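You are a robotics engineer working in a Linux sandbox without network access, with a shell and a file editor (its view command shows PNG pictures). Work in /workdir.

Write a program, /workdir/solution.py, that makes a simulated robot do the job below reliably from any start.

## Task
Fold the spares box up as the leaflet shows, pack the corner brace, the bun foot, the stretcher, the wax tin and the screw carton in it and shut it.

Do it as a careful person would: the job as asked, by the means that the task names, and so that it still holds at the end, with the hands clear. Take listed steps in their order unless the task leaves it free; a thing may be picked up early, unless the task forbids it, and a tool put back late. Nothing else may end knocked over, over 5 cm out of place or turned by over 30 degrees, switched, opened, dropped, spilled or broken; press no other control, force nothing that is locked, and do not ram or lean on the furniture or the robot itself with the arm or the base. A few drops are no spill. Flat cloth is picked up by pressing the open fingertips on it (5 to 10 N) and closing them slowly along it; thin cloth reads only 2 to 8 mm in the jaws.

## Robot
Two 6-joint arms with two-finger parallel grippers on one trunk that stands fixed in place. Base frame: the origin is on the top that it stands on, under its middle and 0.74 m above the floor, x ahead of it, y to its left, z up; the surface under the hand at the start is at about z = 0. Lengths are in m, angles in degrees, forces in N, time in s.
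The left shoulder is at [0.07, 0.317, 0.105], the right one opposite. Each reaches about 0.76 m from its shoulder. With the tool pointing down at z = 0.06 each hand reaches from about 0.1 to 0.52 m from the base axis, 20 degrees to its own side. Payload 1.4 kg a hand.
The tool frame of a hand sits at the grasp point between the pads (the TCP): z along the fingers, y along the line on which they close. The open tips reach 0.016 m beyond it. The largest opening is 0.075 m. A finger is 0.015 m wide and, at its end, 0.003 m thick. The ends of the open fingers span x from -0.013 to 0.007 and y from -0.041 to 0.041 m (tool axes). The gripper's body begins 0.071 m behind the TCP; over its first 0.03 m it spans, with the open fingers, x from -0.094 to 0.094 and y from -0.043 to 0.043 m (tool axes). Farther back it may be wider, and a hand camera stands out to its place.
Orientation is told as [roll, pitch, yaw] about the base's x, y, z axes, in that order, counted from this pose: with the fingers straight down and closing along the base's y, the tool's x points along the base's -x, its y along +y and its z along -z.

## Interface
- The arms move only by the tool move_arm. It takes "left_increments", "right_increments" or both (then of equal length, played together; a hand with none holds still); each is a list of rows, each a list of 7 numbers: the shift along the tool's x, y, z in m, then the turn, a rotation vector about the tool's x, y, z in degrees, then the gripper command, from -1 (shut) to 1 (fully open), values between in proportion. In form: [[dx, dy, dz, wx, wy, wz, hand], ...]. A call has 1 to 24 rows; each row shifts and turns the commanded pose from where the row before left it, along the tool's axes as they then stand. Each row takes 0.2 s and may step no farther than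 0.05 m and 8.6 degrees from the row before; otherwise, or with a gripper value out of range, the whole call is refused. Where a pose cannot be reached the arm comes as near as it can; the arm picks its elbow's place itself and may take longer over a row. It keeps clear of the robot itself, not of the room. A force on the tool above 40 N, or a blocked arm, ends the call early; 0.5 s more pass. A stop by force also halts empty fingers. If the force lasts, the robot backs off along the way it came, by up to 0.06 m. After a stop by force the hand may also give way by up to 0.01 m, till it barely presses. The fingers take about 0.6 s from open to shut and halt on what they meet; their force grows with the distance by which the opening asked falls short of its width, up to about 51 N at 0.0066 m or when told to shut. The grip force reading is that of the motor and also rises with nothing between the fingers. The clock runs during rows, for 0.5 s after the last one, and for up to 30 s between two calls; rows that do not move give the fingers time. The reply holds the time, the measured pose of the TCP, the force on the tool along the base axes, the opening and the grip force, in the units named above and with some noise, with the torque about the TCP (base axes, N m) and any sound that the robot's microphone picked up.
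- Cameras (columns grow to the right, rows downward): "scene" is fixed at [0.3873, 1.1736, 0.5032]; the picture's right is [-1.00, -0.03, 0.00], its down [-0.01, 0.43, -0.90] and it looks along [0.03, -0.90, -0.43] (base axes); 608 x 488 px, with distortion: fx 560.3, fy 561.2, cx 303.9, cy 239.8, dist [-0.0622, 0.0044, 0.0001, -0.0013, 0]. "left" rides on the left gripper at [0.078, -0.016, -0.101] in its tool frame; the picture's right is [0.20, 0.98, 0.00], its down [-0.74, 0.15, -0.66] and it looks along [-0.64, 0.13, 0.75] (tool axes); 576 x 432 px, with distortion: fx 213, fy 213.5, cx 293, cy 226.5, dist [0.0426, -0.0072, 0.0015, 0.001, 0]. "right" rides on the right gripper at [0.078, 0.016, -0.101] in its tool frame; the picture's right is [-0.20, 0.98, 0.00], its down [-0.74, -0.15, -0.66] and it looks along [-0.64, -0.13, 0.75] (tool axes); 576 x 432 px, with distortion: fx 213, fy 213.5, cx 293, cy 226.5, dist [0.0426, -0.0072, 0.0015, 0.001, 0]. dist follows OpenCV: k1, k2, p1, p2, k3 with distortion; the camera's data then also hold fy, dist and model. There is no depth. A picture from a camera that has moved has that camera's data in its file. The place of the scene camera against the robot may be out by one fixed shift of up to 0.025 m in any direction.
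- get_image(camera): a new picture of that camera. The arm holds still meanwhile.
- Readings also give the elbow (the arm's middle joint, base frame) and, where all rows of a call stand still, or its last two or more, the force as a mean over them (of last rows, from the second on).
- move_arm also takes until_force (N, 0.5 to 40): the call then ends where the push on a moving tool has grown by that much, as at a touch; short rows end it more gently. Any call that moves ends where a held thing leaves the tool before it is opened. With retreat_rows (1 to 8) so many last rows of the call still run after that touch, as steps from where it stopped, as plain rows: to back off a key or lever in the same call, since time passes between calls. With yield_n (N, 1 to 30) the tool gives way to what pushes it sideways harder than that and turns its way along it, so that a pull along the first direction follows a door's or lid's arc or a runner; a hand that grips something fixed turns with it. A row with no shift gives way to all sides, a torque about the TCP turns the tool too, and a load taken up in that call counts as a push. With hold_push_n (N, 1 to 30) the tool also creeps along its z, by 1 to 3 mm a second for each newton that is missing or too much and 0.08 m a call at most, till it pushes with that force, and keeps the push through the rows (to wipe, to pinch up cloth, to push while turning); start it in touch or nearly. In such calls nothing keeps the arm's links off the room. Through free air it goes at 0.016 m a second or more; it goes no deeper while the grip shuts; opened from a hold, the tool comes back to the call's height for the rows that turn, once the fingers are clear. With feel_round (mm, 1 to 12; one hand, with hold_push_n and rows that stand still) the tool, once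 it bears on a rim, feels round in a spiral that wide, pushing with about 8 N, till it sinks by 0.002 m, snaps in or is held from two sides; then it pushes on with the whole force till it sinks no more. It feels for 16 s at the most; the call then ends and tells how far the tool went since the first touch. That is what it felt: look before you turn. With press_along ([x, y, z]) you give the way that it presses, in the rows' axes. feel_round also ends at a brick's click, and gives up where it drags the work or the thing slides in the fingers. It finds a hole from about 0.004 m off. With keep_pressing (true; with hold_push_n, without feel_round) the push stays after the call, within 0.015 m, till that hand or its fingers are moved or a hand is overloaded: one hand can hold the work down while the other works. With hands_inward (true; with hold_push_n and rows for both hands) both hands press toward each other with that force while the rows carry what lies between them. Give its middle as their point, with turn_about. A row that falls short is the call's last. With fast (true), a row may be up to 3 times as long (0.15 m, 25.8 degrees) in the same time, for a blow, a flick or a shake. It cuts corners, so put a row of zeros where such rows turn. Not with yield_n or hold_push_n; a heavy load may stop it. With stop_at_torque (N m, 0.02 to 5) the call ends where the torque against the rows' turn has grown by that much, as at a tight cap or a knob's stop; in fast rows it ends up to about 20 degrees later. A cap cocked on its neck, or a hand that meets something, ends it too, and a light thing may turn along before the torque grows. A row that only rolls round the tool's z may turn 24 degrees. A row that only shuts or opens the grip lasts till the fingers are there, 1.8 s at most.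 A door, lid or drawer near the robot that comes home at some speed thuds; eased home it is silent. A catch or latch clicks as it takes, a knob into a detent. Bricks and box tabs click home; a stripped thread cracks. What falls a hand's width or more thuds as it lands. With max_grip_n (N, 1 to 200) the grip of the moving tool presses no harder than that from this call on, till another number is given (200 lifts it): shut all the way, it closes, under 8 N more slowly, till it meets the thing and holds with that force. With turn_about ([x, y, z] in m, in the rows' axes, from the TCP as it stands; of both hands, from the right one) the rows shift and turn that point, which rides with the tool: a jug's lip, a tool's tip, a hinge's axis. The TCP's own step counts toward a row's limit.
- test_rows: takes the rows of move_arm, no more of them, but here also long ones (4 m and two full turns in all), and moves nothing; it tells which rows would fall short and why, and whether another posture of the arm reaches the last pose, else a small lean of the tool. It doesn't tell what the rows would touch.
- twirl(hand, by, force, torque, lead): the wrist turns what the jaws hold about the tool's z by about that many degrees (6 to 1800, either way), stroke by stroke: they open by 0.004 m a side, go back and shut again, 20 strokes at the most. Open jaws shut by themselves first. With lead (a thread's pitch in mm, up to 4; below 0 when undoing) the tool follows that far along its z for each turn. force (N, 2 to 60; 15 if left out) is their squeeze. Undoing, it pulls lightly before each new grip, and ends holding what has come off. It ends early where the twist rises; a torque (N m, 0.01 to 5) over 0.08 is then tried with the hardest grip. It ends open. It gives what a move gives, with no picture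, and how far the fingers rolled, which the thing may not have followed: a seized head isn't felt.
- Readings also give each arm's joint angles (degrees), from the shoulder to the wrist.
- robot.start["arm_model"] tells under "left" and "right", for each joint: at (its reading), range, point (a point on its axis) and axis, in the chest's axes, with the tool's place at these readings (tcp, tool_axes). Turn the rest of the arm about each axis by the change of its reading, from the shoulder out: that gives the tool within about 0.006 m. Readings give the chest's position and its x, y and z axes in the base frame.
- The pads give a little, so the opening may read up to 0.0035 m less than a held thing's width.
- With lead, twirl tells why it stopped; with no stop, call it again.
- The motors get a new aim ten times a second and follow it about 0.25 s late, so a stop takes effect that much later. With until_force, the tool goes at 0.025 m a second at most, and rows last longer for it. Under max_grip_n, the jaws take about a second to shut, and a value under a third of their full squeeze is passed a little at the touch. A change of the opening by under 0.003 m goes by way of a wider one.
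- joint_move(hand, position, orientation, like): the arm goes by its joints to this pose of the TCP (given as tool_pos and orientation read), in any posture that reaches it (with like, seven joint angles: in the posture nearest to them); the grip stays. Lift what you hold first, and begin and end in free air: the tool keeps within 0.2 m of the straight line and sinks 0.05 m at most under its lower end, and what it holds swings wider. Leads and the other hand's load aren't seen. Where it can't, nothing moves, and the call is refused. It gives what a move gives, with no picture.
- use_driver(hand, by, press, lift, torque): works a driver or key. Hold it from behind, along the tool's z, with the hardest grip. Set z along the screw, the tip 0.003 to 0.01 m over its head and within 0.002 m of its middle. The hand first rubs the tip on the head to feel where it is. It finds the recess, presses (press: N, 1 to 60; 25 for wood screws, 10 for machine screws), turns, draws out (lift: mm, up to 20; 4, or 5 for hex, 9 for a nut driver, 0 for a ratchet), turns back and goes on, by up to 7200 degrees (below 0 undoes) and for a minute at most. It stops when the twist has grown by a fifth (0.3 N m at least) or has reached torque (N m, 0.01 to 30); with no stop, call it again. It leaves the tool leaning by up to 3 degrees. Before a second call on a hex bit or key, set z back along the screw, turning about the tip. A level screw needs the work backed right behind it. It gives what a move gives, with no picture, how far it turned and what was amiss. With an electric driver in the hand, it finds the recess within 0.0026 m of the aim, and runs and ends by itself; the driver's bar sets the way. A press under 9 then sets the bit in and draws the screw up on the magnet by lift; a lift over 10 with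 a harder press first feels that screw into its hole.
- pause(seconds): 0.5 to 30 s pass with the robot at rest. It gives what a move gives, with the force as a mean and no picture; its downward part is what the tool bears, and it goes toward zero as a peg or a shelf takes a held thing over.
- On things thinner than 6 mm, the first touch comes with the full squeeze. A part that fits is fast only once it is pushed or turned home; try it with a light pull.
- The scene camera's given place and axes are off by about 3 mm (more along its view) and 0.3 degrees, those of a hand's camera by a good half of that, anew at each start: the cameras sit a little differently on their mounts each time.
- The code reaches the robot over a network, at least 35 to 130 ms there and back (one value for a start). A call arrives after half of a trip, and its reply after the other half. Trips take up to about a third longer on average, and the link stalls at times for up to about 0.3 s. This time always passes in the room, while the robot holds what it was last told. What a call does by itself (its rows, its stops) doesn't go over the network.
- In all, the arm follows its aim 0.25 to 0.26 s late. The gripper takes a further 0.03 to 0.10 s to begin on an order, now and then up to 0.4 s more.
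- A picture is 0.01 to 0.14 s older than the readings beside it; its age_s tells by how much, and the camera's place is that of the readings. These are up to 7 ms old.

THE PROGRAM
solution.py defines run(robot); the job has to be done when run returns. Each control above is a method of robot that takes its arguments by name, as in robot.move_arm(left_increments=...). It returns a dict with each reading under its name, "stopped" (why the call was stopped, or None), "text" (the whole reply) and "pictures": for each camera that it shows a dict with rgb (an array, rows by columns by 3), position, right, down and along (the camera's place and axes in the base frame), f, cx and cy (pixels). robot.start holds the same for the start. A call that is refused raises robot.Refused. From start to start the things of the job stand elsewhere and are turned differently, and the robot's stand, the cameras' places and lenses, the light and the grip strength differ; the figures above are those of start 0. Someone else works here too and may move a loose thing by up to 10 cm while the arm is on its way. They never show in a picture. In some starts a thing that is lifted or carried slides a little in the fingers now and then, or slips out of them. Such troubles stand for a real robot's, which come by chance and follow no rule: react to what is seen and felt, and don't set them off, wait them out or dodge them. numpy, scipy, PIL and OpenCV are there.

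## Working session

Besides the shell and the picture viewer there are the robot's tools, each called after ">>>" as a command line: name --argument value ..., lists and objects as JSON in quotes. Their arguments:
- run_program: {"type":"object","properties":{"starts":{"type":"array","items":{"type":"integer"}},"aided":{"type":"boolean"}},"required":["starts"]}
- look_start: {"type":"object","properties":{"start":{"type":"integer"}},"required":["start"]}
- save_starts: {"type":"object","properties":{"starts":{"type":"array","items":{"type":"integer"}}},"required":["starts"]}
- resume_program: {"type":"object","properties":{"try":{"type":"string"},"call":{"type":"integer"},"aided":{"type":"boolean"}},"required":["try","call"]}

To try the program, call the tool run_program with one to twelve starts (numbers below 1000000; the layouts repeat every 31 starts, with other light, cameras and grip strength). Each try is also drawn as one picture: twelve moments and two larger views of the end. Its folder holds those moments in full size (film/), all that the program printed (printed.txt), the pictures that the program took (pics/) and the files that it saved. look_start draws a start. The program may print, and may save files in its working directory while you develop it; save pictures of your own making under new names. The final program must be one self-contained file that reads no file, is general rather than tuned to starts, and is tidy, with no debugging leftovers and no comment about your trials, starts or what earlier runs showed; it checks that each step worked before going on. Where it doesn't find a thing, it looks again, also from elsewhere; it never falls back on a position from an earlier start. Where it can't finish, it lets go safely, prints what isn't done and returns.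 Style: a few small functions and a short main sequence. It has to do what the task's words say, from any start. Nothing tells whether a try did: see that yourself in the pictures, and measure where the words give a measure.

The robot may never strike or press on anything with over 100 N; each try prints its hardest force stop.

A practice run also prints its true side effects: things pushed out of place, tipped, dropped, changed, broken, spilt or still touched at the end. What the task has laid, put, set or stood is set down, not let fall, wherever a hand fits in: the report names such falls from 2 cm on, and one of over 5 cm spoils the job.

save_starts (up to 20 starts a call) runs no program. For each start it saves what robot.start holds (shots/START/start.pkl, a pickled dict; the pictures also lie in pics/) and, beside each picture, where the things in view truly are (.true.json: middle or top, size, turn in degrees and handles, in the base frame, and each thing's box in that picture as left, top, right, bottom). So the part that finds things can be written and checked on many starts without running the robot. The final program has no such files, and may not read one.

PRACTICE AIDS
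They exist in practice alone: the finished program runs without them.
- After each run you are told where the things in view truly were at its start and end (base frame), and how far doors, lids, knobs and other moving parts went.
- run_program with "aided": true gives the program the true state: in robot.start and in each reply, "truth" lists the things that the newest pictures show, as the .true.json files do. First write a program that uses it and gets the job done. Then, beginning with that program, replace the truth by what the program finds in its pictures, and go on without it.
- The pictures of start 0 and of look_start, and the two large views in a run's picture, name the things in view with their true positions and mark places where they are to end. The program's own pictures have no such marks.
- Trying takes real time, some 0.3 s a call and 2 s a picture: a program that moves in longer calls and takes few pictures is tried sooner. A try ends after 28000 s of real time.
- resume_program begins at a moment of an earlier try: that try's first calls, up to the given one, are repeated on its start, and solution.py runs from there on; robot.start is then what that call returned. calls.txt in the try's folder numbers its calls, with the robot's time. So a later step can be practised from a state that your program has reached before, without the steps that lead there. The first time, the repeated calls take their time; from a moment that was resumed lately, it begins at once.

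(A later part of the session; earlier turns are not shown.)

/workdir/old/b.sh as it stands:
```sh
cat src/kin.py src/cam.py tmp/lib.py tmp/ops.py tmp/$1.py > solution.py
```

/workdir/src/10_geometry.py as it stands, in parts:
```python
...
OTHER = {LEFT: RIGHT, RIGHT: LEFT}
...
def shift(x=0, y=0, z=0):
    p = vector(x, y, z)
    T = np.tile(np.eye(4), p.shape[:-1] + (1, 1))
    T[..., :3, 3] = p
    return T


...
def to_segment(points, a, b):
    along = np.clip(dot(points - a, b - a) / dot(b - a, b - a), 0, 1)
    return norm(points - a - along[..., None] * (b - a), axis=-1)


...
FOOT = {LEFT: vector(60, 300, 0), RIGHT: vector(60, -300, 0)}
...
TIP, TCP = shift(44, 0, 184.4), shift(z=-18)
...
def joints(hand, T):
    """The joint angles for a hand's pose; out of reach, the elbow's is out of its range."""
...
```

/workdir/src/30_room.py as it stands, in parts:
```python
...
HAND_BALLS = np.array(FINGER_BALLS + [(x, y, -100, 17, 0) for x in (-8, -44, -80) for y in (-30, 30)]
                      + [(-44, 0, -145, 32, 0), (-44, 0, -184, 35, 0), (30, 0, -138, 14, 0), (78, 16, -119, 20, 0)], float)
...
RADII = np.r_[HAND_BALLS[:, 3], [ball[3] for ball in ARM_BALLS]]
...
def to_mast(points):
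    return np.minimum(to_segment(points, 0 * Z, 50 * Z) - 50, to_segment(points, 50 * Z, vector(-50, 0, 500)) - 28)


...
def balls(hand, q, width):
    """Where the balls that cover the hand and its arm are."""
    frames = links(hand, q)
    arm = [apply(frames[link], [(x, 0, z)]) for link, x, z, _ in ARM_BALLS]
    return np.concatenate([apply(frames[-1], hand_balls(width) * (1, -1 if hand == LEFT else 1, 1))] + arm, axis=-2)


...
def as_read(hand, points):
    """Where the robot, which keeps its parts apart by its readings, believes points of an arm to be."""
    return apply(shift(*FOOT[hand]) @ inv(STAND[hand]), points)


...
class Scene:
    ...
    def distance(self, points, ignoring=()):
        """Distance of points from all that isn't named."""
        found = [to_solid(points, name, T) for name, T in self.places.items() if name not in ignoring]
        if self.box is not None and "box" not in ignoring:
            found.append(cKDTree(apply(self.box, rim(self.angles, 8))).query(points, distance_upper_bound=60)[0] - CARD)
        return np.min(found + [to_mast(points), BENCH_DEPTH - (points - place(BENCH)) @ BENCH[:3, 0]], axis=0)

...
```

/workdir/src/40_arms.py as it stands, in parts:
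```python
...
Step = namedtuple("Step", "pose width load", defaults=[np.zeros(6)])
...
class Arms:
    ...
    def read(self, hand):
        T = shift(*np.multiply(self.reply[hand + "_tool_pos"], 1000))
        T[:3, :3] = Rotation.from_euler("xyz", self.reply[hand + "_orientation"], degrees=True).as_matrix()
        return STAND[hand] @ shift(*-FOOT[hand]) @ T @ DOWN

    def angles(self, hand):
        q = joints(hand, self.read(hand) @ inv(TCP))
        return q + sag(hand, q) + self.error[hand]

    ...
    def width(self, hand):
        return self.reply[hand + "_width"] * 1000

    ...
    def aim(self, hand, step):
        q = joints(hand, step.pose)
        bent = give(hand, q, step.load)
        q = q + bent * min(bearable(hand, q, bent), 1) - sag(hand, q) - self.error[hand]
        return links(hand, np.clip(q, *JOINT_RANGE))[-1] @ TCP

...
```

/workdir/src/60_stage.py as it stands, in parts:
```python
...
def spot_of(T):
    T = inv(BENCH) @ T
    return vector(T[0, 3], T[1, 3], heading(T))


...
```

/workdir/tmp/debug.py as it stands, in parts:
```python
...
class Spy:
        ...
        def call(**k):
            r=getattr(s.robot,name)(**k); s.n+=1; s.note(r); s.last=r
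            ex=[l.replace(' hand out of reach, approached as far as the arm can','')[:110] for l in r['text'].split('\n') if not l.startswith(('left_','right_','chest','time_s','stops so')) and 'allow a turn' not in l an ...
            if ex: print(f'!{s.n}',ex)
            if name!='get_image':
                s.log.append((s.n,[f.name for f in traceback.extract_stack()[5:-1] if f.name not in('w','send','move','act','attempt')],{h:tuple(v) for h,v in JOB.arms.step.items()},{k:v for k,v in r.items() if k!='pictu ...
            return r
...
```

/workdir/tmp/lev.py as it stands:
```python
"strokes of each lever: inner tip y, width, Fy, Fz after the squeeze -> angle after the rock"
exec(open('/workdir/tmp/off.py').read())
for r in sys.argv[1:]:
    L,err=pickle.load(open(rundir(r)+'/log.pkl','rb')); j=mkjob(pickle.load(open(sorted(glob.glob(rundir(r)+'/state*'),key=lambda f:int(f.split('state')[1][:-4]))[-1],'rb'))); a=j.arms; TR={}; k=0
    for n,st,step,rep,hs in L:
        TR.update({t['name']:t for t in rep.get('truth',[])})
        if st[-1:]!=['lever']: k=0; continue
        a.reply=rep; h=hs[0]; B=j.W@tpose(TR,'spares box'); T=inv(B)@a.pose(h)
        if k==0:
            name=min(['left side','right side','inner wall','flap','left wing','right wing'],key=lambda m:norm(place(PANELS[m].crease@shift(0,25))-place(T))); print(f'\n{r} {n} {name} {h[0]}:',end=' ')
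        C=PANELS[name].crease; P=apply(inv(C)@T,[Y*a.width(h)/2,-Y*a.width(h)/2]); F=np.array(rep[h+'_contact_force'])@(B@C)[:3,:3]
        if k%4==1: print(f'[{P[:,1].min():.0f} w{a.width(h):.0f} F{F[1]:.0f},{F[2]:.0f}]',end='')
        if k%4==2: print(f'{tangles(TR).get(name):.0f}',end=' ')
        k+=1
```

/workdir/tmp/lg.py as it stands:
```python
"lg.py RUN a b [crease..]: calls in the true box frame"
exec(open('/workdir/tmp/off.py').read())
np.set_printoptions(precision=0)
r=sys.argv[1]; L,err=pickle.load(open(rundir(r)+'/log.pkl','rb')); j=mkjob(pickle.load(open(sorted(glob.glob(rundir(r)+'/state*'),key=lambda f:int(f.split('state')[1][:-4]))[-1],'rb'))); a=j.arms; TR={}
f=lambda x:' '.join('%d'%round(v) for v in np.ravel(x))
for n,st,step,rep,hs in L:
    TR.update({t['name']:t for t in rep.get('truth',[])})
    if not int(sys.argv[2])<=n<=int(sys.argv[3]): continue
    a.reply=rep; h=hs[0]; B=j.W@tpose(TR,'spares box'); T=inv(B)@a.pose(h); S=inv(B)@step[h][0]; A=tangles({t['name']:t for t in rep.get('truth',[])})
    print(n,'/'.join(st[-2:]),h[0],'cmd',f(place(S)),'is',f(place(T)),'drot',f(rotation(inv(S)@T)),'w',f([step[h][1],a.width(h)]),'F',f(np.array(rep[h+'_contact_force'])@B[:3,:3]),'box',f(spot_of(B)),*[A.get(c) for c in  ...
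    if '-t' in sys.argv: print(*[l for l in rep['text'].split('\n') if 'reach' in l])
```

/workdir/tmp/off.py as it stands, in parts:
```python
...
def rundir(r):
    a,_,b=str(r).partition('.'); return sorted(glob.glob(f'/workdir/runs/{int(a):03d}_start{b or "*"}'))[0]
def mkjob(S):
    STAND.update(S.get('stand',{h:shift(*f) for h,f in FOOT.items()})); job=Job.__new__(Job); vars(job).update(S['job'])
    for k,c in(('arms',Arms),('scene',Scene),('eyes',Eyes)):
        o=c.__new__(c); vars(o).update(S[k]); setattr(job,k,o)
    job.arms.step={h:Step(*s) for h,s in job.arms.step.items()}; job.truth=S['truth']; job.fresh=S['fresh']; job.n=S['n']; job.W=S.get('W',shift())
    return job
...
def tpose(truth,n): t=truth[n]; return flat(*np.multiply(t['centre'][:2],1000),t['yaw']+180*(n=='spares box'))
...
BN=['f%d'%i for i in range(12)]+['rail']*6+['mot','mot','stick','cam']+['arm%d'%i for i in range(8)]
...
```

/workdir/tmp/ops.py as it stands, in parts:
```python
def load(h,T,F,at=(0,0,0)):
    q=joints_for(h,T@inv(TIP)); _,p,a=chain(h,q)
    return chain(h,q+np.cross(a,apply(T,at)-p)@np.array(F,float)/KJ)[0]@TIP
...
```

>>> run_program --starts '[3,8]' --aided true

```text
start 3: the program ran to its end; ended at 1320 s after 543 calls; force stops 3, the hardest at 40 N; side effects: none; picture: runs/080_start3/film.png
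truly, at the start (base frame, m): spares box middle [0.276, 0.282, 0.002], turned 122.0 degrees; corner brace middle [0.411, 0.575, 0.016], turned -25.0 degrees; spares box inside top [0.275, 0.281, 0.003], turned 122.0 degrees; bun foot middle [0.537, 0.429, 0.014], turned 37.0 degrees; stretcher middle [0.492, 0.211, 0.011], turned 46.0 degrees; wax tin middle [0.322, -0.276, 0.011], turned -48.0 degrees; screw carton middle [0.237, -0.234, 0.013], turned 145.0 degrees; spares box right side middle [0.208, 0.389, 0.002], turned to 0.0 degrees (shut 90.0, open 0.0); spares box right front ear middle [0.301, 0.448, 0.002], turned to -0.0 degrees (shut 90.0, open 0.0); tape measure middle [0.128, -0.141, 0.019], turned -49.0 degrees; spares box right back ear middle [0.116, 0.331, 0.002], turned to 0.0 degrees (shut 90.0, open 0.0); leaflet middle [0.494, -0.006, 0.133], turned -136.0 degrees; spares box front wall middle [0.369, 0.34, 0.002], turned to -0.0 degrees (shut 90.0, open 0.0); spares box right lid wing middle [0.03, 0.265, 0.002], turned to 0.0 degrees (shut 90.0, open 0.0); spares box wall top middle [0.393, 0.356, 0.002], turned to -0.0 degrees (shut 90.0, open 0.0); spares box inner wall middle [0.417, 0.371, 0.002], turned to -0.0 degrees (shut 90.0, open 0.0)
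truly, at the end (base frame, m): spares box middle [0.33, 0.264, 0.002], turned 140.0 degrees; corner brace middle [0.411, 0.575, 0.016], turned -25.0 degrees; spares box inside top [0.329, 0.263, 0.003], turned 140.0 degrees; bun foot middle [0.537, 0.429, 0.014], turned 37.0 degrees; stretcher middle [0.497, 0.204, 0.011], turned 44.0 degrees; wax tin middle [0.322, -0.276, 0.011], turned -48.0 degrees; screw carton middle [0.237, -0.234, 0.013], turned 145.0 degrees; spares box right lid wing middle [0.1, 0.174, 0.002], turned to 0.4 degrees (shut 90.0, open 0.0); spares box right back ear middle [0.222, 0.251, 0.028], turned to 90.5 degrees (shut 90.0, open 0.0); spares box lid middle [0.191, 0.101, 0.002], turned to 0.0 degrees (shut 90.0, open 0.0); spares box back wall middle [0.258, 0.181, 0.002], turned to -0.0 degrees (shut 90.0, open 0.0); spares box lid flap middle [0.142, 0.044, 0.022], turned to 101.3 degrees (shut 90.0, open 0.0); spares box right side middle [0.252, 0.33, 0.027], turned to 89.0 degrees (shut 90.0, open 0.0); spares box left back ear middle [0.333, 0.155, 0.028], turned to 88.5 degrees (shut 90.0, open 0.0); spares box left lid wing middle [0.263, 0.036, 0.021], turned to 89.2 degrees (shut 90.0, open 0.0); spares box right front ear middle [0.327, 0.373, 0.028], turned to 89.6 degrees (shut 90.0, open 0.0)
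truly, parts that move: spares box right side turns from 90 (shut) to 0 (open) degrees: 0 at the start, 0 to 134.7 on the way, 89 at the end; spares box right front ear turns from 90 (shut) to 0 (open) degrees: -0 at the start, -1.4 to 135.5 on the way, 89.6 at the end; spares box right back ear turns from 90 (shut) to 0 (open) degrees: 0 at the start, -1.3 to 167.8 on the way, 90.5 at the end; spares box front wall turns from 90 (shut) to 0 (open) degrees: -0 at the start, -0.5 to 90.6 on the way, 89.4 at the end; spares box right lid wing turns from 90 (shut) to 0 (open) degrees: 0 at the start, 0 to 0.4 on the way, 0.4 at the end; spares box wall top turns from 90 (shut) to 0 (open) degrees: -0 at the start, -2 to 89.7 on the way, 87.3 at the end; spares box inner wall turns from 90 (shut) to 0 (open) degrees: -0 at the start, -0 to 125.7 on the way, 91.9 at the end; spares box back wall turns from 90 (shut) to 0 (open) degrees: -0 at the start, -3.4 to 1.5 on the way, -0 at the end
 left arm fell short (stopped in row 7 (left hand): the force on the tool passed its limit at 40 N (the readings are from after the stop)).
(left,-35,12,180) <box 146 err[-6.  4.] -1.3 s0.51> <box 165 err[-3. -6.] 0.1 s0.33> LS=71/71.3 Trying again: the left side stands at only 71 degrees.
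(left,-35,12,180) LS=76/80.5 |2@181 CARRY[207. 212.   7.]->[202. 209.   7.] |3@191 (left,35,22,0) Trying again: the left arm fell short (stopped in row 2 (left hand): the force on the tool passed its limit at 40 N (the readings are from after the stop)).
(left,35,22,0) Trying again: the left arm fell short (stopped in row 3 (left hand): the force on the tool passed its limit at 40 N (the readings are from after the stop)).
(left,35,22,0) <box 244 err[ 0. 45.] -0.2 s0.47> RS=66/68.4 Trying again: the right side stands at only 68 degrees.
(left,35,22,0) <box 260 err[  0. -17.] -0.1 s0.41> RS=76/78.1 |4@260 ((30,-245,125,25),25,(-90,0)) LFE=80/78.9 |5@275 ((30,-245,125,25),0,(90,0)) RFE=81/76.8 |6@286 ((50,-262,100,35),0,(-90,0)) LBE=91/88.7 |7@302 ((30,-245,125,25),25,(90,0)) RBE=92/90.6 |8@321 CARRY[210. 190.  11.]->[216. 188.  10.] (left,0,12,0) IW=47/51.2 |9@366 ((30,-245,125,25),) !389 ['heard: click, click']
FW=88/89.4 |10@394 (left,-35,22,180) FLA=88/88.1 Trying again: the flap stands at only 88 degrees.
(left,-35,22,180) FLA=102/101.4 |11@443 (right,0,12,180) LW=71/71.8 Trying again: the left wing stands at only 71 degrees.
(right,0,12,180) LW=94/89.2 |12@490 (right,0,12,0) !491 ['right: row 16 (row 16: the arm would meet the other arm; short by 0.014 m and 2.0 degrees)']
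Trying again: the right arm fell short (out of reach).
(right,35,22,0) !502 ['right: row 3 (row 3: the arm would meet the other arm; short by 0.011 m and 0.0 degrees)']
Trying again: the right arm fell short (out of reach).
(right,35,22,0) !512 ['right: row 3 (row 3: the arm would meet the other arm; short by 0.011 m and 0.0 degrees)']
Trying again: the right arm fell short (out of reach).
(right,35,22,0) !522 ['right: row 3 (row 3: the arm would meet the other arm; short by 0.009 m and 0.0 degrees)']
Trying again: the right arm fell short (out of reach).
(right,35,22,0) !533 ['right: row 3 (row 3: the arm would meet the other arm; short by 0.01 m and 0.0 degrees)']
Trying again: the right arm fell short (out of reach).
(right,35,22,0) !543 ['right: row 3 (row 3: the arm would meet the other arm; short by 0.007 m and 0.0 degrees)']
FAILED fold the right wing the right arm fell short (out of reach)

start 8: the program ran to its end; ended at 1384 s after 562 calls; force stops 0; side effects: none; picture: runs/080_start8/film.png
truly, at the start (base frame, m): spares box middle [0.312, 0.323, 0.002], turned 110.0 degrees; corner brace middle [0.466, 0.571, 0.016], turned -135.0 degrees; spares box inside top [0.311, 0.323, 0.003], turned 110.0 degrees; bun foot middle [0.541, 0.486, 0.014], turned -129.0 degrees; stretcher middle [0.636, 0.578, 0.011], turned -128.0 degrees; wax tin middle [0.279, -0.311, 0.011], turned -177.0 degrees; screw carton middle [0.345, -0.181, 0.013], turned -76.0 degrees; spares box right back ear middle [0.166, 0.404, 0.002], turned to 0.0 degrees (shut 90.0, open 0.0); spares box right side middle [0.268, 0.442, 0.002], turned to 0.0 degrees (shut 90.0, open 0.0); spares box right lid wing middle [0.068, 0.357, 0.002], turned to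 0.0 degrees (shut 90.0, open 0.0); tape measure middle [0.198, -0.071, 0.019], turned -49.0 degrees; spares box right front ear middle [0.371, 0.481, 0.002], turned to -0.0 degrees (shut 90.0, open 0.0); spares box back wall middle [0.21, 0.285, 0.002], turned to -0.0 degrees (shut 90.0, open 0.0); spares box lid middle [0.112, 0.248, 0.002], turned to 0.0 degrees (shut 90.0, open 0.0); spares box front wall middle [0.415, 0.362, 0.002], turned to -0.0 degrees (shut 90.0, open 0.0); spares box wall top middle [0.442, 0.372, 0.002], turned to -0.0 degrees (shut 90.0, open 0.0)
truly, at the end (base frame, m): spares box middle [0.356, 0.271, 0.002], turned 141.0 degrees; corner brace middle [0.466, 0.571, 0.016], turned -135.0 degrees; spares box inside top [0.355, 0.269, 0.003], turned 141.0 degrees; bun foot middle [0.541, 0.486, 0.014], turned -129.0 degrees; stretcher middle [0.636, 0.578, 0.011], turned -128.0 degrees; wax tin middle [0.279, -0.311, 0.011], turned -177.0 degrees; screw carton middle [0.345, -0.181, 0.013], turned -76.0 degrees; spares box right lid wing middle [0.13, 0.174, 0.011], turned to 27.7 degrees (shut 90.0, open 0.0); spares box lid middle [0.221, 0.105, 0.002], turned to 0.0 degrees (shut 90.0, open 0.0); spares box right back ear middle [0.248, 0.255, 0.028], turned to 90.7 degrees (shut 90.0, open 0.0); spares box lid flap middle [0.172, 0.045, 0.023], turned to 95.3 degrees (shut 90.0, open 0.0); spares box back wall middle [0.287, 0.186, 0.002], turned to -0.0 degrees (shut 90.0, open 0.0); spares box right side middle [0.277, 0.335, 0.027], turned to 88.9 degrees (shut 90.0, open 0.0); spares box left lid wing middle [0.294, 0.041, 0.021], turned to 89.5 degrees (shut 90.0, open 0.0); spares box left back ear middle [0.361, 0.161, 0.028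], turned to 88.3 degrees (shut 90.0, open 0.0); tape measure middle [0.198, -0.071, 0.019], turned -49.0 degrees
truly, parts that move: spares box right back ear turns from 90 (shut) to 0 (open) degrees: 0 at the start, -2.8 to 167.5 on the way, 90.7 at the end; spares box right side turns from 90 (shut) to 0 (open) degrees: 0 at the start, 0 to 135.9 on the way, 88.9 at the end; spares box right lid wing turns from 90 (shut) to 0 (open) degrees: 0 at the start, 0 to 59.8 on the way, 27.7 at the end; spares box right front ear turns from 90 (shut) to 0 (open) degrees: -0 at the start, -2.8 to 136.1 on the way, 89.6 at the end; spares box back wall turns from 90 (shut) to 0 (open) degrees: -0 at the start, -2.9 to 0.7 on the way, -0 at the end; spares box lid turns from 90 (shut) to 0 (open) degrees: 0 at the start, -0.5 to 2.7 on the way, 0 at the end; spares box front wall turns from 90 (shut) to 0 (open) degrees: -0 at the start, -0.5 to 93.2 on the way, 89.5 at the end; spares box wall top turns from 90 (shut) to 0 (open) degrees: -0 at the start, -2.3 to 89.7 on the way, 84.2 at the end
35,12,180) <box 94 err[10.  9.] -8.5 s0.24> LS=64/63.8 Trying again: the left side stands at only 64 degrees.
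(left,-15,22,180) LS=68/71.2 Trying again: the left side stands at only 71 degrees.
(left,-15,22,180) <box 126 err[-2.  1.] -0.6 s0.34> LS=71/73.9 Trying again: the left side stands at only 74 degrees.
(left,0,22,180) <box 142 err[7. 9.] -5.4 s0.33> LS=75/76.1 Trying again: the left side stands at only 75 degrees.
(left,0,22,180) <box 158 err[6. 7.] -5.7 s0.34> LS=76/77.1 Trying again: the left side stands at only 76 degrees.
(left,-35,22,180) <box 174 err[-1.  1.] -1.0 s0.34> LS=78/80.1 |2@174 CARRY[202. 212.   6.]->[198. 210.   6.] |3@183 (left,35,22,0) <box 212 err[ 0. 54.] -0.1 s0.46> RS=67/69.1 Trying again: the right side stands at only 69 degrees.
(left,35,22,0) <box 228 err[1. 7.] -0.3 s0.40> RS=70/73.0 Trying again: the right side stands at only 73 degrees.
(left,35,22,0) RS=75/77.6 |4@244 ((30,-245,125,25),25,(-90,0)) LFE=80/78.7 |5@259 ((30,-245,125,25),0,(90,0)) RFE=81/77.2 |6@270 ((50,-262,100,35),0,(-90,0)) LBE=92/88.6 |7@286 ((30,-245,125,25),25,(90,0)) RBE=93/90.8 |8@305 (left,-15,12,0) IW=46/51.1 |9@340 ((30,-245,125,25),) !363 ['heard: click, click']
FW=89/89.4 |10@368 (left,35,0,180) FLA=54/62.0 Trying again: the flap stands at only 62 degrees.
(left,0,0,180) FLA=95/95.6 |11@413 (right,15,22,180) <box 449 err[ 2. -7.] -0.1 s0.52> LW=78/77.4 Trying again: the left wing stands at only 78 degrees.
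(right,15,22,180) LW=94/89.7 |12@467 CARRY[218. 209.  12.]->[222. 209.  10.] (right,-15,12,0) Trying again: the right arm fell short (stopped in row 10 (right hand): the arm was blocked (hand on something outside)).
(right,-15,12,0) Trying again: the right arm fell short (stopped in row 11 (right hand): the arm was blocked (hand on something outside)).
(right,15,22,0) !520 ["right: row 1 (row 1: the arm would meet the robot's body; short by 0.007 m and 1.0 degrees)"]
Trying again: the right arm fell short (out of reach).
(right,15,22,0) !534 ["right: row 1 (row 1: the arm would meet the robot's body; short by 0.007 m and 1.0 degrees)"]
Trying again: the right arm fell short (out of reach).
(right,15,22,0) !548 ["right: row 1 (row 1: the arm would meet the robot's body; short by 0.008 m and 1.0 degrees)"]
Trying again: the right arm fell short (out of reach).
(right,15,22,0) !562 ["right: row 1 (row 1: the arm would meet the robot's body; short by 0.009 m and 1.0 degrees)"]
FAILED fold the right wing the right arm fell short (out of reach)
```

```bash
cd /workdir; g(){ python3 tmp/lg.py $1 $2 $3 "$4" | grep -v "travel\|let_go" | cut -d' ' -f1,3-; }; g 80.8 86 92 'left side'; echo;  g 80.8 204 209 'right side'; echo; g 80.8 389 395 flap; echo; g 80.8 441 446 'left wing'; echo; g 80.8 483 494 'right wing'; python3 tmp/lev.py 80.3 80.8 >/dev/null; head -c 300 runs/080_start3/printed.txt; grep -n "stop" runs/080_start3/calls.txt | head -5
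```

```text
86 l cmd 116 -34 15 is 116 -35 14 drot 0 0 0 w 55 55 F 0 0 -1 box 154 211 -19 53.8
87 l cmd 97 -35 19 is 99 -34 19 drot 0 0 0 w 75 75 F 0 0 0 box 143 215 -18 53.9
88 l cmd 99 -34 10 is 99 -35 14 drot 0 0 0 w 73 75 F -1 -1 20 box 139 215 -18 54.5
89 l cmd 78 -34 8 is 81 -35 11 drot 1 0 -1 w 30 30 F 4 0 20 box 138 216 -18 118.1
90 l cmd 78 -34 8 is 81 -35 11 drot 1 0 -1 w 30 30 F 4 1 20 box 138 216 -18 118.1
91 l cmd 100 -34 10 is 105 -34 15 drot 1 0 0 w 73 71 F 0 0 5 box 138 215 -18 63.9
92 l cmd 103 -34 79 is 104 -36 76 drot 0 1 0 w 75 74 F 0 1 -1 box 137 216 -18 63.8

204 l cmd -117 40 15 is -118 40 13 drot 0 0 0 w 55 56 F -1 0 0 box 196 208 7 53.6
205 l cmd -100 39 19 is -102 37 16 drot 0 0 0 w 75 75 F -2 -1 0 box 208 207 5 53.5
206 l cmd -99 39 10 is -101 36 15 drot 0 1 1 w 73 74 F 0 -1 22 box 209 207 5 56.3
207 l cmd -78 40 8 is -79 37 11 drot 0 1 1 w 30 31 F -4 1 22 box 210 206 5 119.6
208 l cmd -78 40 8 is -78 37 11 drot 0 1 1 w 30 29 F -3 1 24 box 210 206 5 122.0
209 l cmd -100 40 10 is -103 38 16 drot -1 0 1 w 73 71 F 0 -1 6 box 210 206 5 69.1

389 l cmd -39 -312 15 is -41 -312 11 drot 0 0 0 w 55 55 F 1 1 0 box 233 205 0 53.3
390 l cmd -39 -286 19 is -40 -288 16 drot 0 0 0 w 75 75 F 2 0 0 box 233 209 0 53.3
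391 l cmd -39 -286 10 is -39 -288 13 drot 0 0 0 w 73 75 F 1 0 21 box 234 211 0 54.3
392 l cmd -40 -272 1 is -37 -282 3 drot 3 -1 0 w 20 22 F -1 0 24 box 234 221 0 111.7
393 l cmd -40 -272 1 is -37 -282 3 drot 3 -1 0 w 20 22 F 0 -1 24 box 234 221 0 111.7
394 l cmd -39 -298 10 is -38 -307 14 drot 2 -1 0 w 73 73 F 1 0 8 box 234 223 0 62.1
395 l cmd -40 -301 79 is -42 -301 74 drot 1 1 0 w 75 73 F 0 -1 -1 box 234 224 0 62.0

441 r cmd 104 -232 15 is 104 -231 14 drot -1 0 1 w 55 55 F 1 -2 0 box 235 223 1 56.1
442 r cmd 86 -230 19 is 83 -231 19 drot -2 0 1 w 75 75 F 0 -1 0 box 231 225 -1 56.1
443 r cmd 85 -230 10 is 83 -233 13 drot -1 1 0 w 73 75 F 0 1 18 box 231 225 -1 55.4
444 r cmd 65 -230 4 is 68 -233 6 drot 0 1 -1 w 23 23 F 2 0 22 box 231 225 -2 135.6
445 r cmd 65 -230 4 is 68 -233 6 drot 0 1 -1 w 23 23 F 2 1 22 box 231 225 -2 135.6
446 r cmd 89 -229 10 is 95 -230 16 drot 1 0 0 w 73 72 F 0 1 6 box 231 225 -2 77.4

483 r cmd -124 -232 12 is -124 -232 7 drot 0 1 0 w 53 53 F 1 1 0 box 220 210 12 0.5
484 r cmd -116 -232 1 is -119 -232 2 drot -1 0 0 w 53 53 F -4 3 5 box 220 210 12 0.5
485 r cmd -119 -231 -3 is -123 -234 -2 drot -1 1 0 w 53 52 F 2 0 23 box 221 210 12 0.5
486 r cmd -117 -231 -3 is -120 -233 -3 drot -1 1 0 w 37 46 F -2 2 22 box 220 210 12 0.5
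487 r cmd -109 -231 13 is -116 -233 11 drot -1 0 0 w 32 38 F -5 0 20 box 220 210 12 41.4
488 r cmd -116 -233 -3 is -125 -235 6 drot -11 0 2 w 44 51 F 0 0 1 box 220 210 11 16.4
|0@0 |1@65 (left,35,0,180) <box 100 err[ 22. -14.] -0.4 s0.26> LS=56/57.3 Trying again: the left side stands at only 56 degrees.
(left,-35,12,180) <box 116 err[-2.  3.] -1.1 s0.32> LS=42/44.9 Trying again: the left side stands at only 45 degrees.
(left,-35,12,180) Trying again: the left arm fell sho
```

```bash
cd /workdir && cat > tmp/w.py <<'EOF'
"w.py RUN call.. : my model's room at the read and true poses after these calls"
exec(open('/workdir/tmp/off.py').read())
r=sys.argv[1]; L,err=pickle.load(open(rundir(r)+'/log.pkl','rb')); j=mkjob(pickle.load(open(sorted(glob.glob(rundir(r)+'/state*'),key=lambda f:int(f.split('state')[1][:-4]))[-1],'rb'))); a=j.arms
for n,st,step,rep,hs in L:
    if str(n) not in sys.argv[2:]: continue
    a.reply=rep; h=hs[0]; n_=len(HAND_BALLS); s=Step(*step[h])
    for tag,q in (('at',a.angles(h)-a.error[h]),('aim',joints(h,a.aim(h,s)@inv(TCP)))):
        c=as_read(h,balls(h,q,a.width(h))); D={'mast':to_mast(c)-RADII-6,'ocol':to_segment(c,FOOT[OTHER[h]],FOOT[OTHER[h]]+105*Z)-65-RADII,'col':(to_segment(c,FOOT[h],FOOT[h]+105*Z)-65-RADII)[:n_]}
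        if tag=='at': D['env']=j.scene.distance(balls(h,a.angles(h),a.width(h)),['box'])-RADII
        print(n,st[-1:],tag,q.round(),{k+':'+BN[d.argmin()]:round(d.min()) for k,d in D.items() if d.min()<40},c[D['mast'].argmin()].round())
print(a.error)
EOF
python3 tmp/w.py 80.8 486 487 488 517 518 519 520; python3 tmp/w.py 80.3 491 501 502; g(){ python3 tmp/lg.py $1 $2 $3 "$4" -q| grep -v "travel\|let_go" | cut -d' ' -f1,3-; }; g 80.3 196 218 'right side'; python3 - <<'EOF'
import pickle,numpy as np
exec(open('/workdir/tmp/off.py').read())
L=pickle.load(open('/workdir/tmp/layouts.pkl','rb'))
print(np.array([spot_of(tpose(L[s],'leaflet')@shift(0,-96)) for s in range(31)]).round().T)
EOF
```

```text
486 ['lever'] at [83. 46. 63. 63. -9. 31.] {'mast:cam': 38, 'ocol:rail': 24} [ 43.  92. 102.]
486 ['lever'] aim [82. 52. 67. 64. -9. 31.] {'mast:cam': 12, 'ocol:arm0': 21} [47. 74. 54.]
487 ['lever'] at [68. 32. 95. 30. 30. 28.] {} [ 99.  48. 105.]
487 ['lever'] aim [66. 37. 98. 37. 19. 25.] {'mast:cam': 33} [108.  14.  57.]
488 ['lever'] at [80. 41. 71. 55.  0. 31.] {'ocol:f5': 36} [ 50.  86. 112.]
488 ['lever'] aim [83. 49. 64. 63. -9. 32.] {'mast:cam': 27, 'ocol:rail': 24} [41. 90. 80.]
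517 ['travel'] at [ 84.  46.  46.  72. -15.  31.] {'ocol:f5': 28} [ 83. -91. 317.]
517 ['travel'] aim [ 83.  46.  46.  71. -16.  31.] {'ocol:f5': 31} [ 84. -93. 319.]
519 ['lever'] at [ 84.  45.  62.  58. -16.  32.] {'ocol:f5': 17} [ 83. -87. 320.]
519 ['lever'] aim [ 84.  45.  62.  57. -16.  31.] {'ocol:f5': 16} [ 83. -88. 322.]
520 ['lever'] at [ 84.  45.  62.  58. -16.  32.] {'ocol:f5': 18} [ 83. -86. 320.]
520 ['lever'] aim [ 83.  45.  67.  56. -18.  30.] {'ocol:rail': 31} [60. 99. 79.]
{'left': array([ 0.23, -0.13,  0.37, -3.07, -0.11, -0.87]), 'right': array([-0.25,  0.49,  0.06, -1.57,  1.7 , -1.97])}
491 ['travel'] at [84. 52. 33. 85. -7. 34.] {'mast:arm5': 34, 'ocol:f5': 21} [ 82. -77. 296.]
491 ['travel'] aim [87. 54. 30. 85. -9. 34.] {'mast:arm5': 24, 'ocol:f5': 12} [ 73. -73. 290.]
501 ['travel'] at [ 79.  42.  43.  74. -12.  28.] {} [  96. -114.  332.]
501 ['travel'] aim [ 87.  53.  33.  75. -15.  33.] {'mast:arm5': 26, 'ocol:f3': -4} [ 74. -75. 295.]
502 ['travel'] at [ 84.  48.  39.  74. -13.  31.] {'ocol:f3': 24} [ 82. -90. 313.]
502 ['travel'] aim [ 87.  53.  33.  75. -15.  33.] {'mast:arm5': 26, 'ocol:f3': -4} [ 74. -75. 295.]
{'left': array([-0.2 , -0.26, -0.27, -4.87, -0.55, -4.36]), 'right': array([-0.03,  0.31,  0.22,  2.25, -1.48,  1.59])}
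196 l cmd -121 39 -3 is -129 30 -1 drot -2 2 1 w 61 61 F 2 -2 29 box 202 210 8 0.2 q 21 -10 140 32 7 -26
197 l cmd -121 36 -3 is -126 34 4 drot -1 0 0 w 45 56 F -1 -1 3 box 201 210 7 0.2 q 21 -11 140 31 7 -26
206 l cmd -127 38 11 is -127 39 13 drot 0 0 0 w 61 61 F 1 1 0 box 208 210 7 0.1 q 22 -12 139 31 5 -25
207 l cmd -119 38 0 is -126 35 4 drot -2 0 1 w 61 62 F -2 -3 10 box 208 210 7 0.1 q 20 -10 140 31 7 -26
208 l cmd -121 38 -3 is -128 27 -1 drot -2 2 1 w 61 61 F 1 -2 25 box 208 210 7 0.1 q 19 -9 140 32 8 -26
209 l cmd -123 35 -3 is -126 33 3 drot -1 0 1 w 45 54 F -3 -1 3 box 208 211 6 0.5 q 20 -10 139 30 7 -26
218 l cmd -127 38 11 is -127 39 12 drot 0 0 0 w 61 61 F -1 0 1 box 213 210 5 0.4 q 21 -10 138 31 5 -24
[[ 394.  395.  401.  447.  399.  436.  445.  440.  380.  391.  373.  381.  432.  376.  381.  407.  372.  423.  437.  414.  410.  401.  365.  408.  376.  391.  394.  376.  415.  403.  390.]
 [ 266.  160.   72.  155.  313.  224.  137.  146.  326.  165.  183.  178.  175.  289.  145.  242.  262.  216.  145.  214.  258.  148.  239.  183.  246.  225.  269.  228.  316.  231.  295.]
 [ -91.  -89. -103.  -85.  -94.  -86.  -83.  -86.  -93.  -88.  -85.  -82.  -83.  -83.  -83.  -84.  -99.  -86.  -88.  -91.  -83.  -85.  -76.  -83.  -79.  -72.  -83.  -79.  -90.  -84.  -89.]]
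```

```bash
cd /workdir; ls; cat b.sh; wc -l src/*.py; cat src/10_geometry.py src/20_card.py
```

```text
b.sh
last.sh
mont.py
old
pics
runs
shots
solution.py
src
start0
tmp
# b.sh CHEAT UNTIL [RUN STEP] : development build;  b.sh final
if [ "$1" = final ]; then cat src/*.py > solution.py; exit; fi
cat src/*.py tmp/debug.py > solution.py
echo "CHEAT=$1; UNTIL=$2; RESUME=None" >> solution.py
if [ -n "$3" ]; then r=$(basename $(ls -d runs/$3*|head -1)); echo "RESUME=('$r',$4)" >> solution.py; python3 -c "import pickle; print('$r call',pickle.load(open('runs/$r/state$4.pkl','rb'))['n'])"; fi
  180 src/10_geometry.py
   59 src/20_card.py
  121 src/30_room.py
  172 src/40_arms.py
  324 src/50_see.py
  128 src/55_look.py
  158 src/60_stage.py
  229 src/70_fold.py
  168 src/80_pack.py
   94 src/90_main.py
 1633 total
"""Folds the spares box, packs the five spares in it and shuts it.

Lengths are in mm, angles in degrees and forces in N. Poses are 4 x 4 matrices, and most
helpers also take stacks of them. A hand's pose is that of the point between its fingertips.
"""
import re
from collections import namedtuple
from contextlib import suppress
from itertools import product

import cv2
import numpy as np
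from numpy.linalg import inv, norm
from scipy.spatial import cKDTree
from scipy.spatial.transform import Rotation

LEFT, RIGHT = "left", "right"
OTHER = {LEFT: RIGHT, RIGHT: LEFT}


class Snag(Exception):
    """A step didn't go as planned."""


# ---------------------------------------------------------------- geometry

X, Y, Z = np.eye(3)
DOWN = np.diag([-1.0, 1, -1, 1])


def sin(degrees):
    return np.sin(np.radians(degrees))


def cos(degrees):
    return np.cos(np.radians(degrees))


def atan(y, x):
    return np.degrees(np.arctan2(y, x))


def dot(a, b):
    return (a * b).sum(-1)


def vector(*parts):
    return np.stack(np.broadcast_arrays(*parts), -1).astype(float)


def grid(*axes):
    """Every combination of the values, one array for each axis."""
    return [a.ravel() for a in np.meshgrid(*axes, indexing="ij")]


def shift(x=0, y=0, z=0):
    p = vector(x, y, z)
    T = np.tile(np.eye(4), p.shape[:-1] + (1, 1))
    T[..., :3, 3] = p
    return T


def spin(axis, degrees):
    K = np.zeros((4, 4))
    K[:3, :3] = [[0, -axis[2], axis[1]], [axis[2], 0, -axis[0]], [-axis[1], axis[0], 0]]
    degrees = np.asarray(degrees, float)[..., None, None]
    return np.eye(4) + sin(degrees) * K + (1 - cos(degrees)) * (K @ K)


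def flat(x, y, heading):
    return shift(x, y) @ spin(Z, heading)


def place(T):
    return T[..., :3, 3]


def heading(T):
    return atan(T[..., 1, 0], T[..., 0, 0])


def apply(T, points):
    """Rows of points, given in the frame T, in the frame that T is given in."""
    return np.asarray(points, float) @ np.swapaxes(T[..., :3, :3], -1, -2) + T[..., None, :3, 3]


def rotation(T):
    return Rotation.from_matrix(T[..., :3, :3]).as_rotvec(degrees=True)


def motion(move, turn):
    T = shift(*move)
    T[:3, :3] = Rotation.from_rotvec(turn, degrees=True).as_matrix()
    return T


def between(A, B, part):
    change = inv(A) @ B
    return A @ motion(place(change) * part, rotation(change) * part)


def rows_needed(A, B, length, angle):
    change = inv(A) @ B
    return int(max(norm(place(change)) / length, norm(rotation(change)) / angle)) + 1


def to_segment(points, a, b):
    along = np.clip(dot(points - a, b - a) / dot(b - a, b - a), 0, 1)
    return norm(points - a - along[..., None] * (b - a), axis=-1)


def along_outline(corners, spacing):
    """Evenly spaced points on a closed outline, its direction there and the number of each one's side."""
    sides = np.roll(corners, -1, 0) - corners
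    lengths = norm(sides, axis=1)
    counts = (lengths / spacing + 0.5).astype(int)
    side = np.repeat(np.arange(len(corners)), counts)
    part = (np.arange(len(side)) - (np.cumsum(counts) - counts)[side] + 0.5) / counts[side]
    return corners[side] + sides[side] * part[:, None], sides[side] / lengths[side, None], side


# ---------------------------------------------------------------- the arms' kinematics

FOOT = {LEFT: vector(60, 300, 0), RIGHT: vector(60, -300, 0)}
STAND = {hand: shift(*foot) for hand, foot in FOOT.items()}  # refined from pictures
UPPER, FORE, WRIST, CRANK = 264, 252.3, 73.9, 13.76
JOINTS = [(shift(z=105), Z, 0), (shift(20), Y, 0), (shift(z=UPPER), Y, -CRANK),
          (shift(z=FORE), Y, CRANK), (shift(z=WRIST), -X, 0), (shift(), Z, 0)]
TIP, TCP = shift(44, 0, 184.4), shift(z=-18)
JOINT_RANGE = np.array([[-148, -88, 24, -88, -88, -118], [148, 118, 175, 88, 88, 118]])
STIFFNESS = np.radians([80e3, 80e3, 80e3, 10e3, 10e3, 10e3])
WEIGHTS = [(1, 132, 14.4), (2, 126, 9.6), (3, 37, 4.6), (4, 0, 3.9), (5, 80, 6.9)]  # link, place along it, weight
FLEX, BACKLASH = np.array([0, 3, 3, 23, 23, 0]) * 1e-5, 0.15


def links(hand, q):
    """The frames of the six links and of the fingertips at these joint angles."""
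    frames = [STAND[hand]]
    for k, (offset, axis, zero) in enumerate(JOINTS):
        frames.append(frames[-1] @ offset @ spin(axis, q[..., k] + zero))
    return frames[1:] + [frames[-1] @ TIP]


def joints(hand, T):
    """The joint angles for a hand's pose; out of reach, the elbow's is out of its range."""
    T = inv(STAND[hand]) @ T
    wrist = place(T @ inv(TIP)) - 105 * Z
    azimuth = atan(wrist[..., 1], wrist[..., 0])
    out, side = vector(cos(azimuth), sin(azimuth), 0), vector(-sin(azimuth), cos(azimuth), 0)
    x, z = T[..., :3, 0], T[..., :3, 2]
    yaw = np.degrees(np.arcsin(np.clip(dot(z, side), -1, 1)))
    pitch = atan(dot(z, out), z[..., 2]) % 360
    r, h = dot(wrist, out) - 20 - WRIST * sin(pitch), wrist[..., 2] - WRIST * cos(pitch)
    stretch = (r * r + h * h - UPPER ** 2 - FORE ** 2) / (2 * UPPER * FORE)
    bend = np.degrees(np.arccos(np.clip(stretch, -1, 1)))
    shoulder = atan(r, h) - atan(FORE * sin(bend), UPPER + FORE * cos(bend))
    elbow = bend + CRANK - 100 * np.maximum(stretch - 1, 0)
    level = vector(cos(azimuth) * cos(pitch), sin(azimuth) * cos(pitch), -sin(pitch))
    roll = atan(dot(np.cross(level, x), z), dot(level, x))
    return vector(azimuth, shoulder, elbow, pitch - shoulder - bend - CRANK, yaw, roll)


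def give(hand, q, load):
    """How far the soft joints give way when the hand exerts a force and a moment, in its own axes."""
    frames = links(hand, q)
    force, moment = (dot(frames[-1][..., :3, :3], load[..., None, k:k + 3]) for k in (0, 3))
    return torques(frames, force, place(frames[-1]), moment) / STIFFNESS


def sag(hand, q):
    """How far the joints hang under the arm's weight without their readings showing it."""
    frames = links(hand, q)
    load = sum(torques(frames, -weight * Z, place(frames[link] @ shift(z=z))) * (np.arange(6) <= link) for link, z, weight in WEIGHTS)
    return load * FLEX + BACKLASH * np.tanh(load / 100)


def torques(frames, force, point, moment=0):
    return vector(*(dot(T[..., :3, :3] @ axis, np.cross(point - place(T), force) + moment) for T, (_, axis, _) in zip(frames, JOINTS)))


# ---------------------------------------------------------------- the box
# Its frame lies under the middle of its floor, with x toward its left side and y toward its front.

Panel = namedtuple("Panel", "parent crease corners")
CARD, WALL = 3, 53


def panel(parent, corners):
    """A panel whose outline starts and ends on its crease. The crease's frame has y pointing into it."""
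    corners = np.array(corners, float)
    middle, (dx, dy) = (corners[0] + corners[-1]) / 2, corners[0] - corners[-1]
    if (corners.mean(0) - middle) @ (-dy, dx) < 0:
        return panel(parent, corners[::-1])
    return Panel(parent, flat(*middle, atan(dy, dx)), np.c_[corners, np.zeros(len(corners))])


def blank():
    def mirrored(*half):
        return [*half, *((-x, y) for x, y in half[::-1])]

    panels = {"floor": panel(None, mirrored((101.5, -84.2), (101.5, 84.2))),
              "front wall": panel("floor", mirrored((100, 84.2), (100, 135.1))),
              "wall top": panel("front wall", mirrored((99, 135.1), (99, 141.8))),
              "inner wall": panel("wall top", mirrored((98.5, 141.8), (96.2, 191.3))),
              "back wall": panel("floor", mirrored((100, -84.2), (100, -135.1))),
              "lid": panel("back wall", mirrored((97, -135.1), (97, -292.3))),
              "flap": panel("lid", mirrored((92, -292.3), (81.2, -336.1)))}
    side = np.array([(101.5, -80.7), (152.7, -80.7), (152.7, 80.7), (101.5, 80.7)])
    ear = np.array([(150.7, 80.7), (150.7, 120.6), (140.7, 140.9), (103.7, 140.9), (103.7, 80.7)])
    wing = np.array([(97, -140), (113, -147), (126, -163), (140.2, -187), (140.2, -270), (97, -287)])
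    for name, way in (("left", 1), ("right", -1)):
        panels[name + " side"] = panel("floor", side * (way, 1))
        panels[name + " front ear"] = panel(name + " side", ear * (way, 1))
        panels[name + " back ear"] = panel(name + " side", np.minimum(ear, (151, 139.4)) * (way, -1))
        panels[name + " wing"] = panel("lid", wing * (way, 1))
    return panels


PANELS = blank()


def hinge(angle):
    """Folding by an angle, in the crease's frame."""
    return shift(z=CARD / 2) @ spin(X, angle) @ shift(z=-CARD / 2)


def folded(name, angles):
    """How a panel has moved from its place in the flat blank."""
    parent, crease, _ = PANELS[name]
    if parent is None:
        return shift()
    return folded(parent, angles) @ crease @ hinge(angles.get(name, 0)) @ inv(crease)


def rim(angles, spacing=20):
    """Points all along the panels' edges, in the box's frame."""
    return np.vstack([apply(folded(name, angles), along_outline(p.corners, spacing)[0]) for name, p in PANELS.items()])
```

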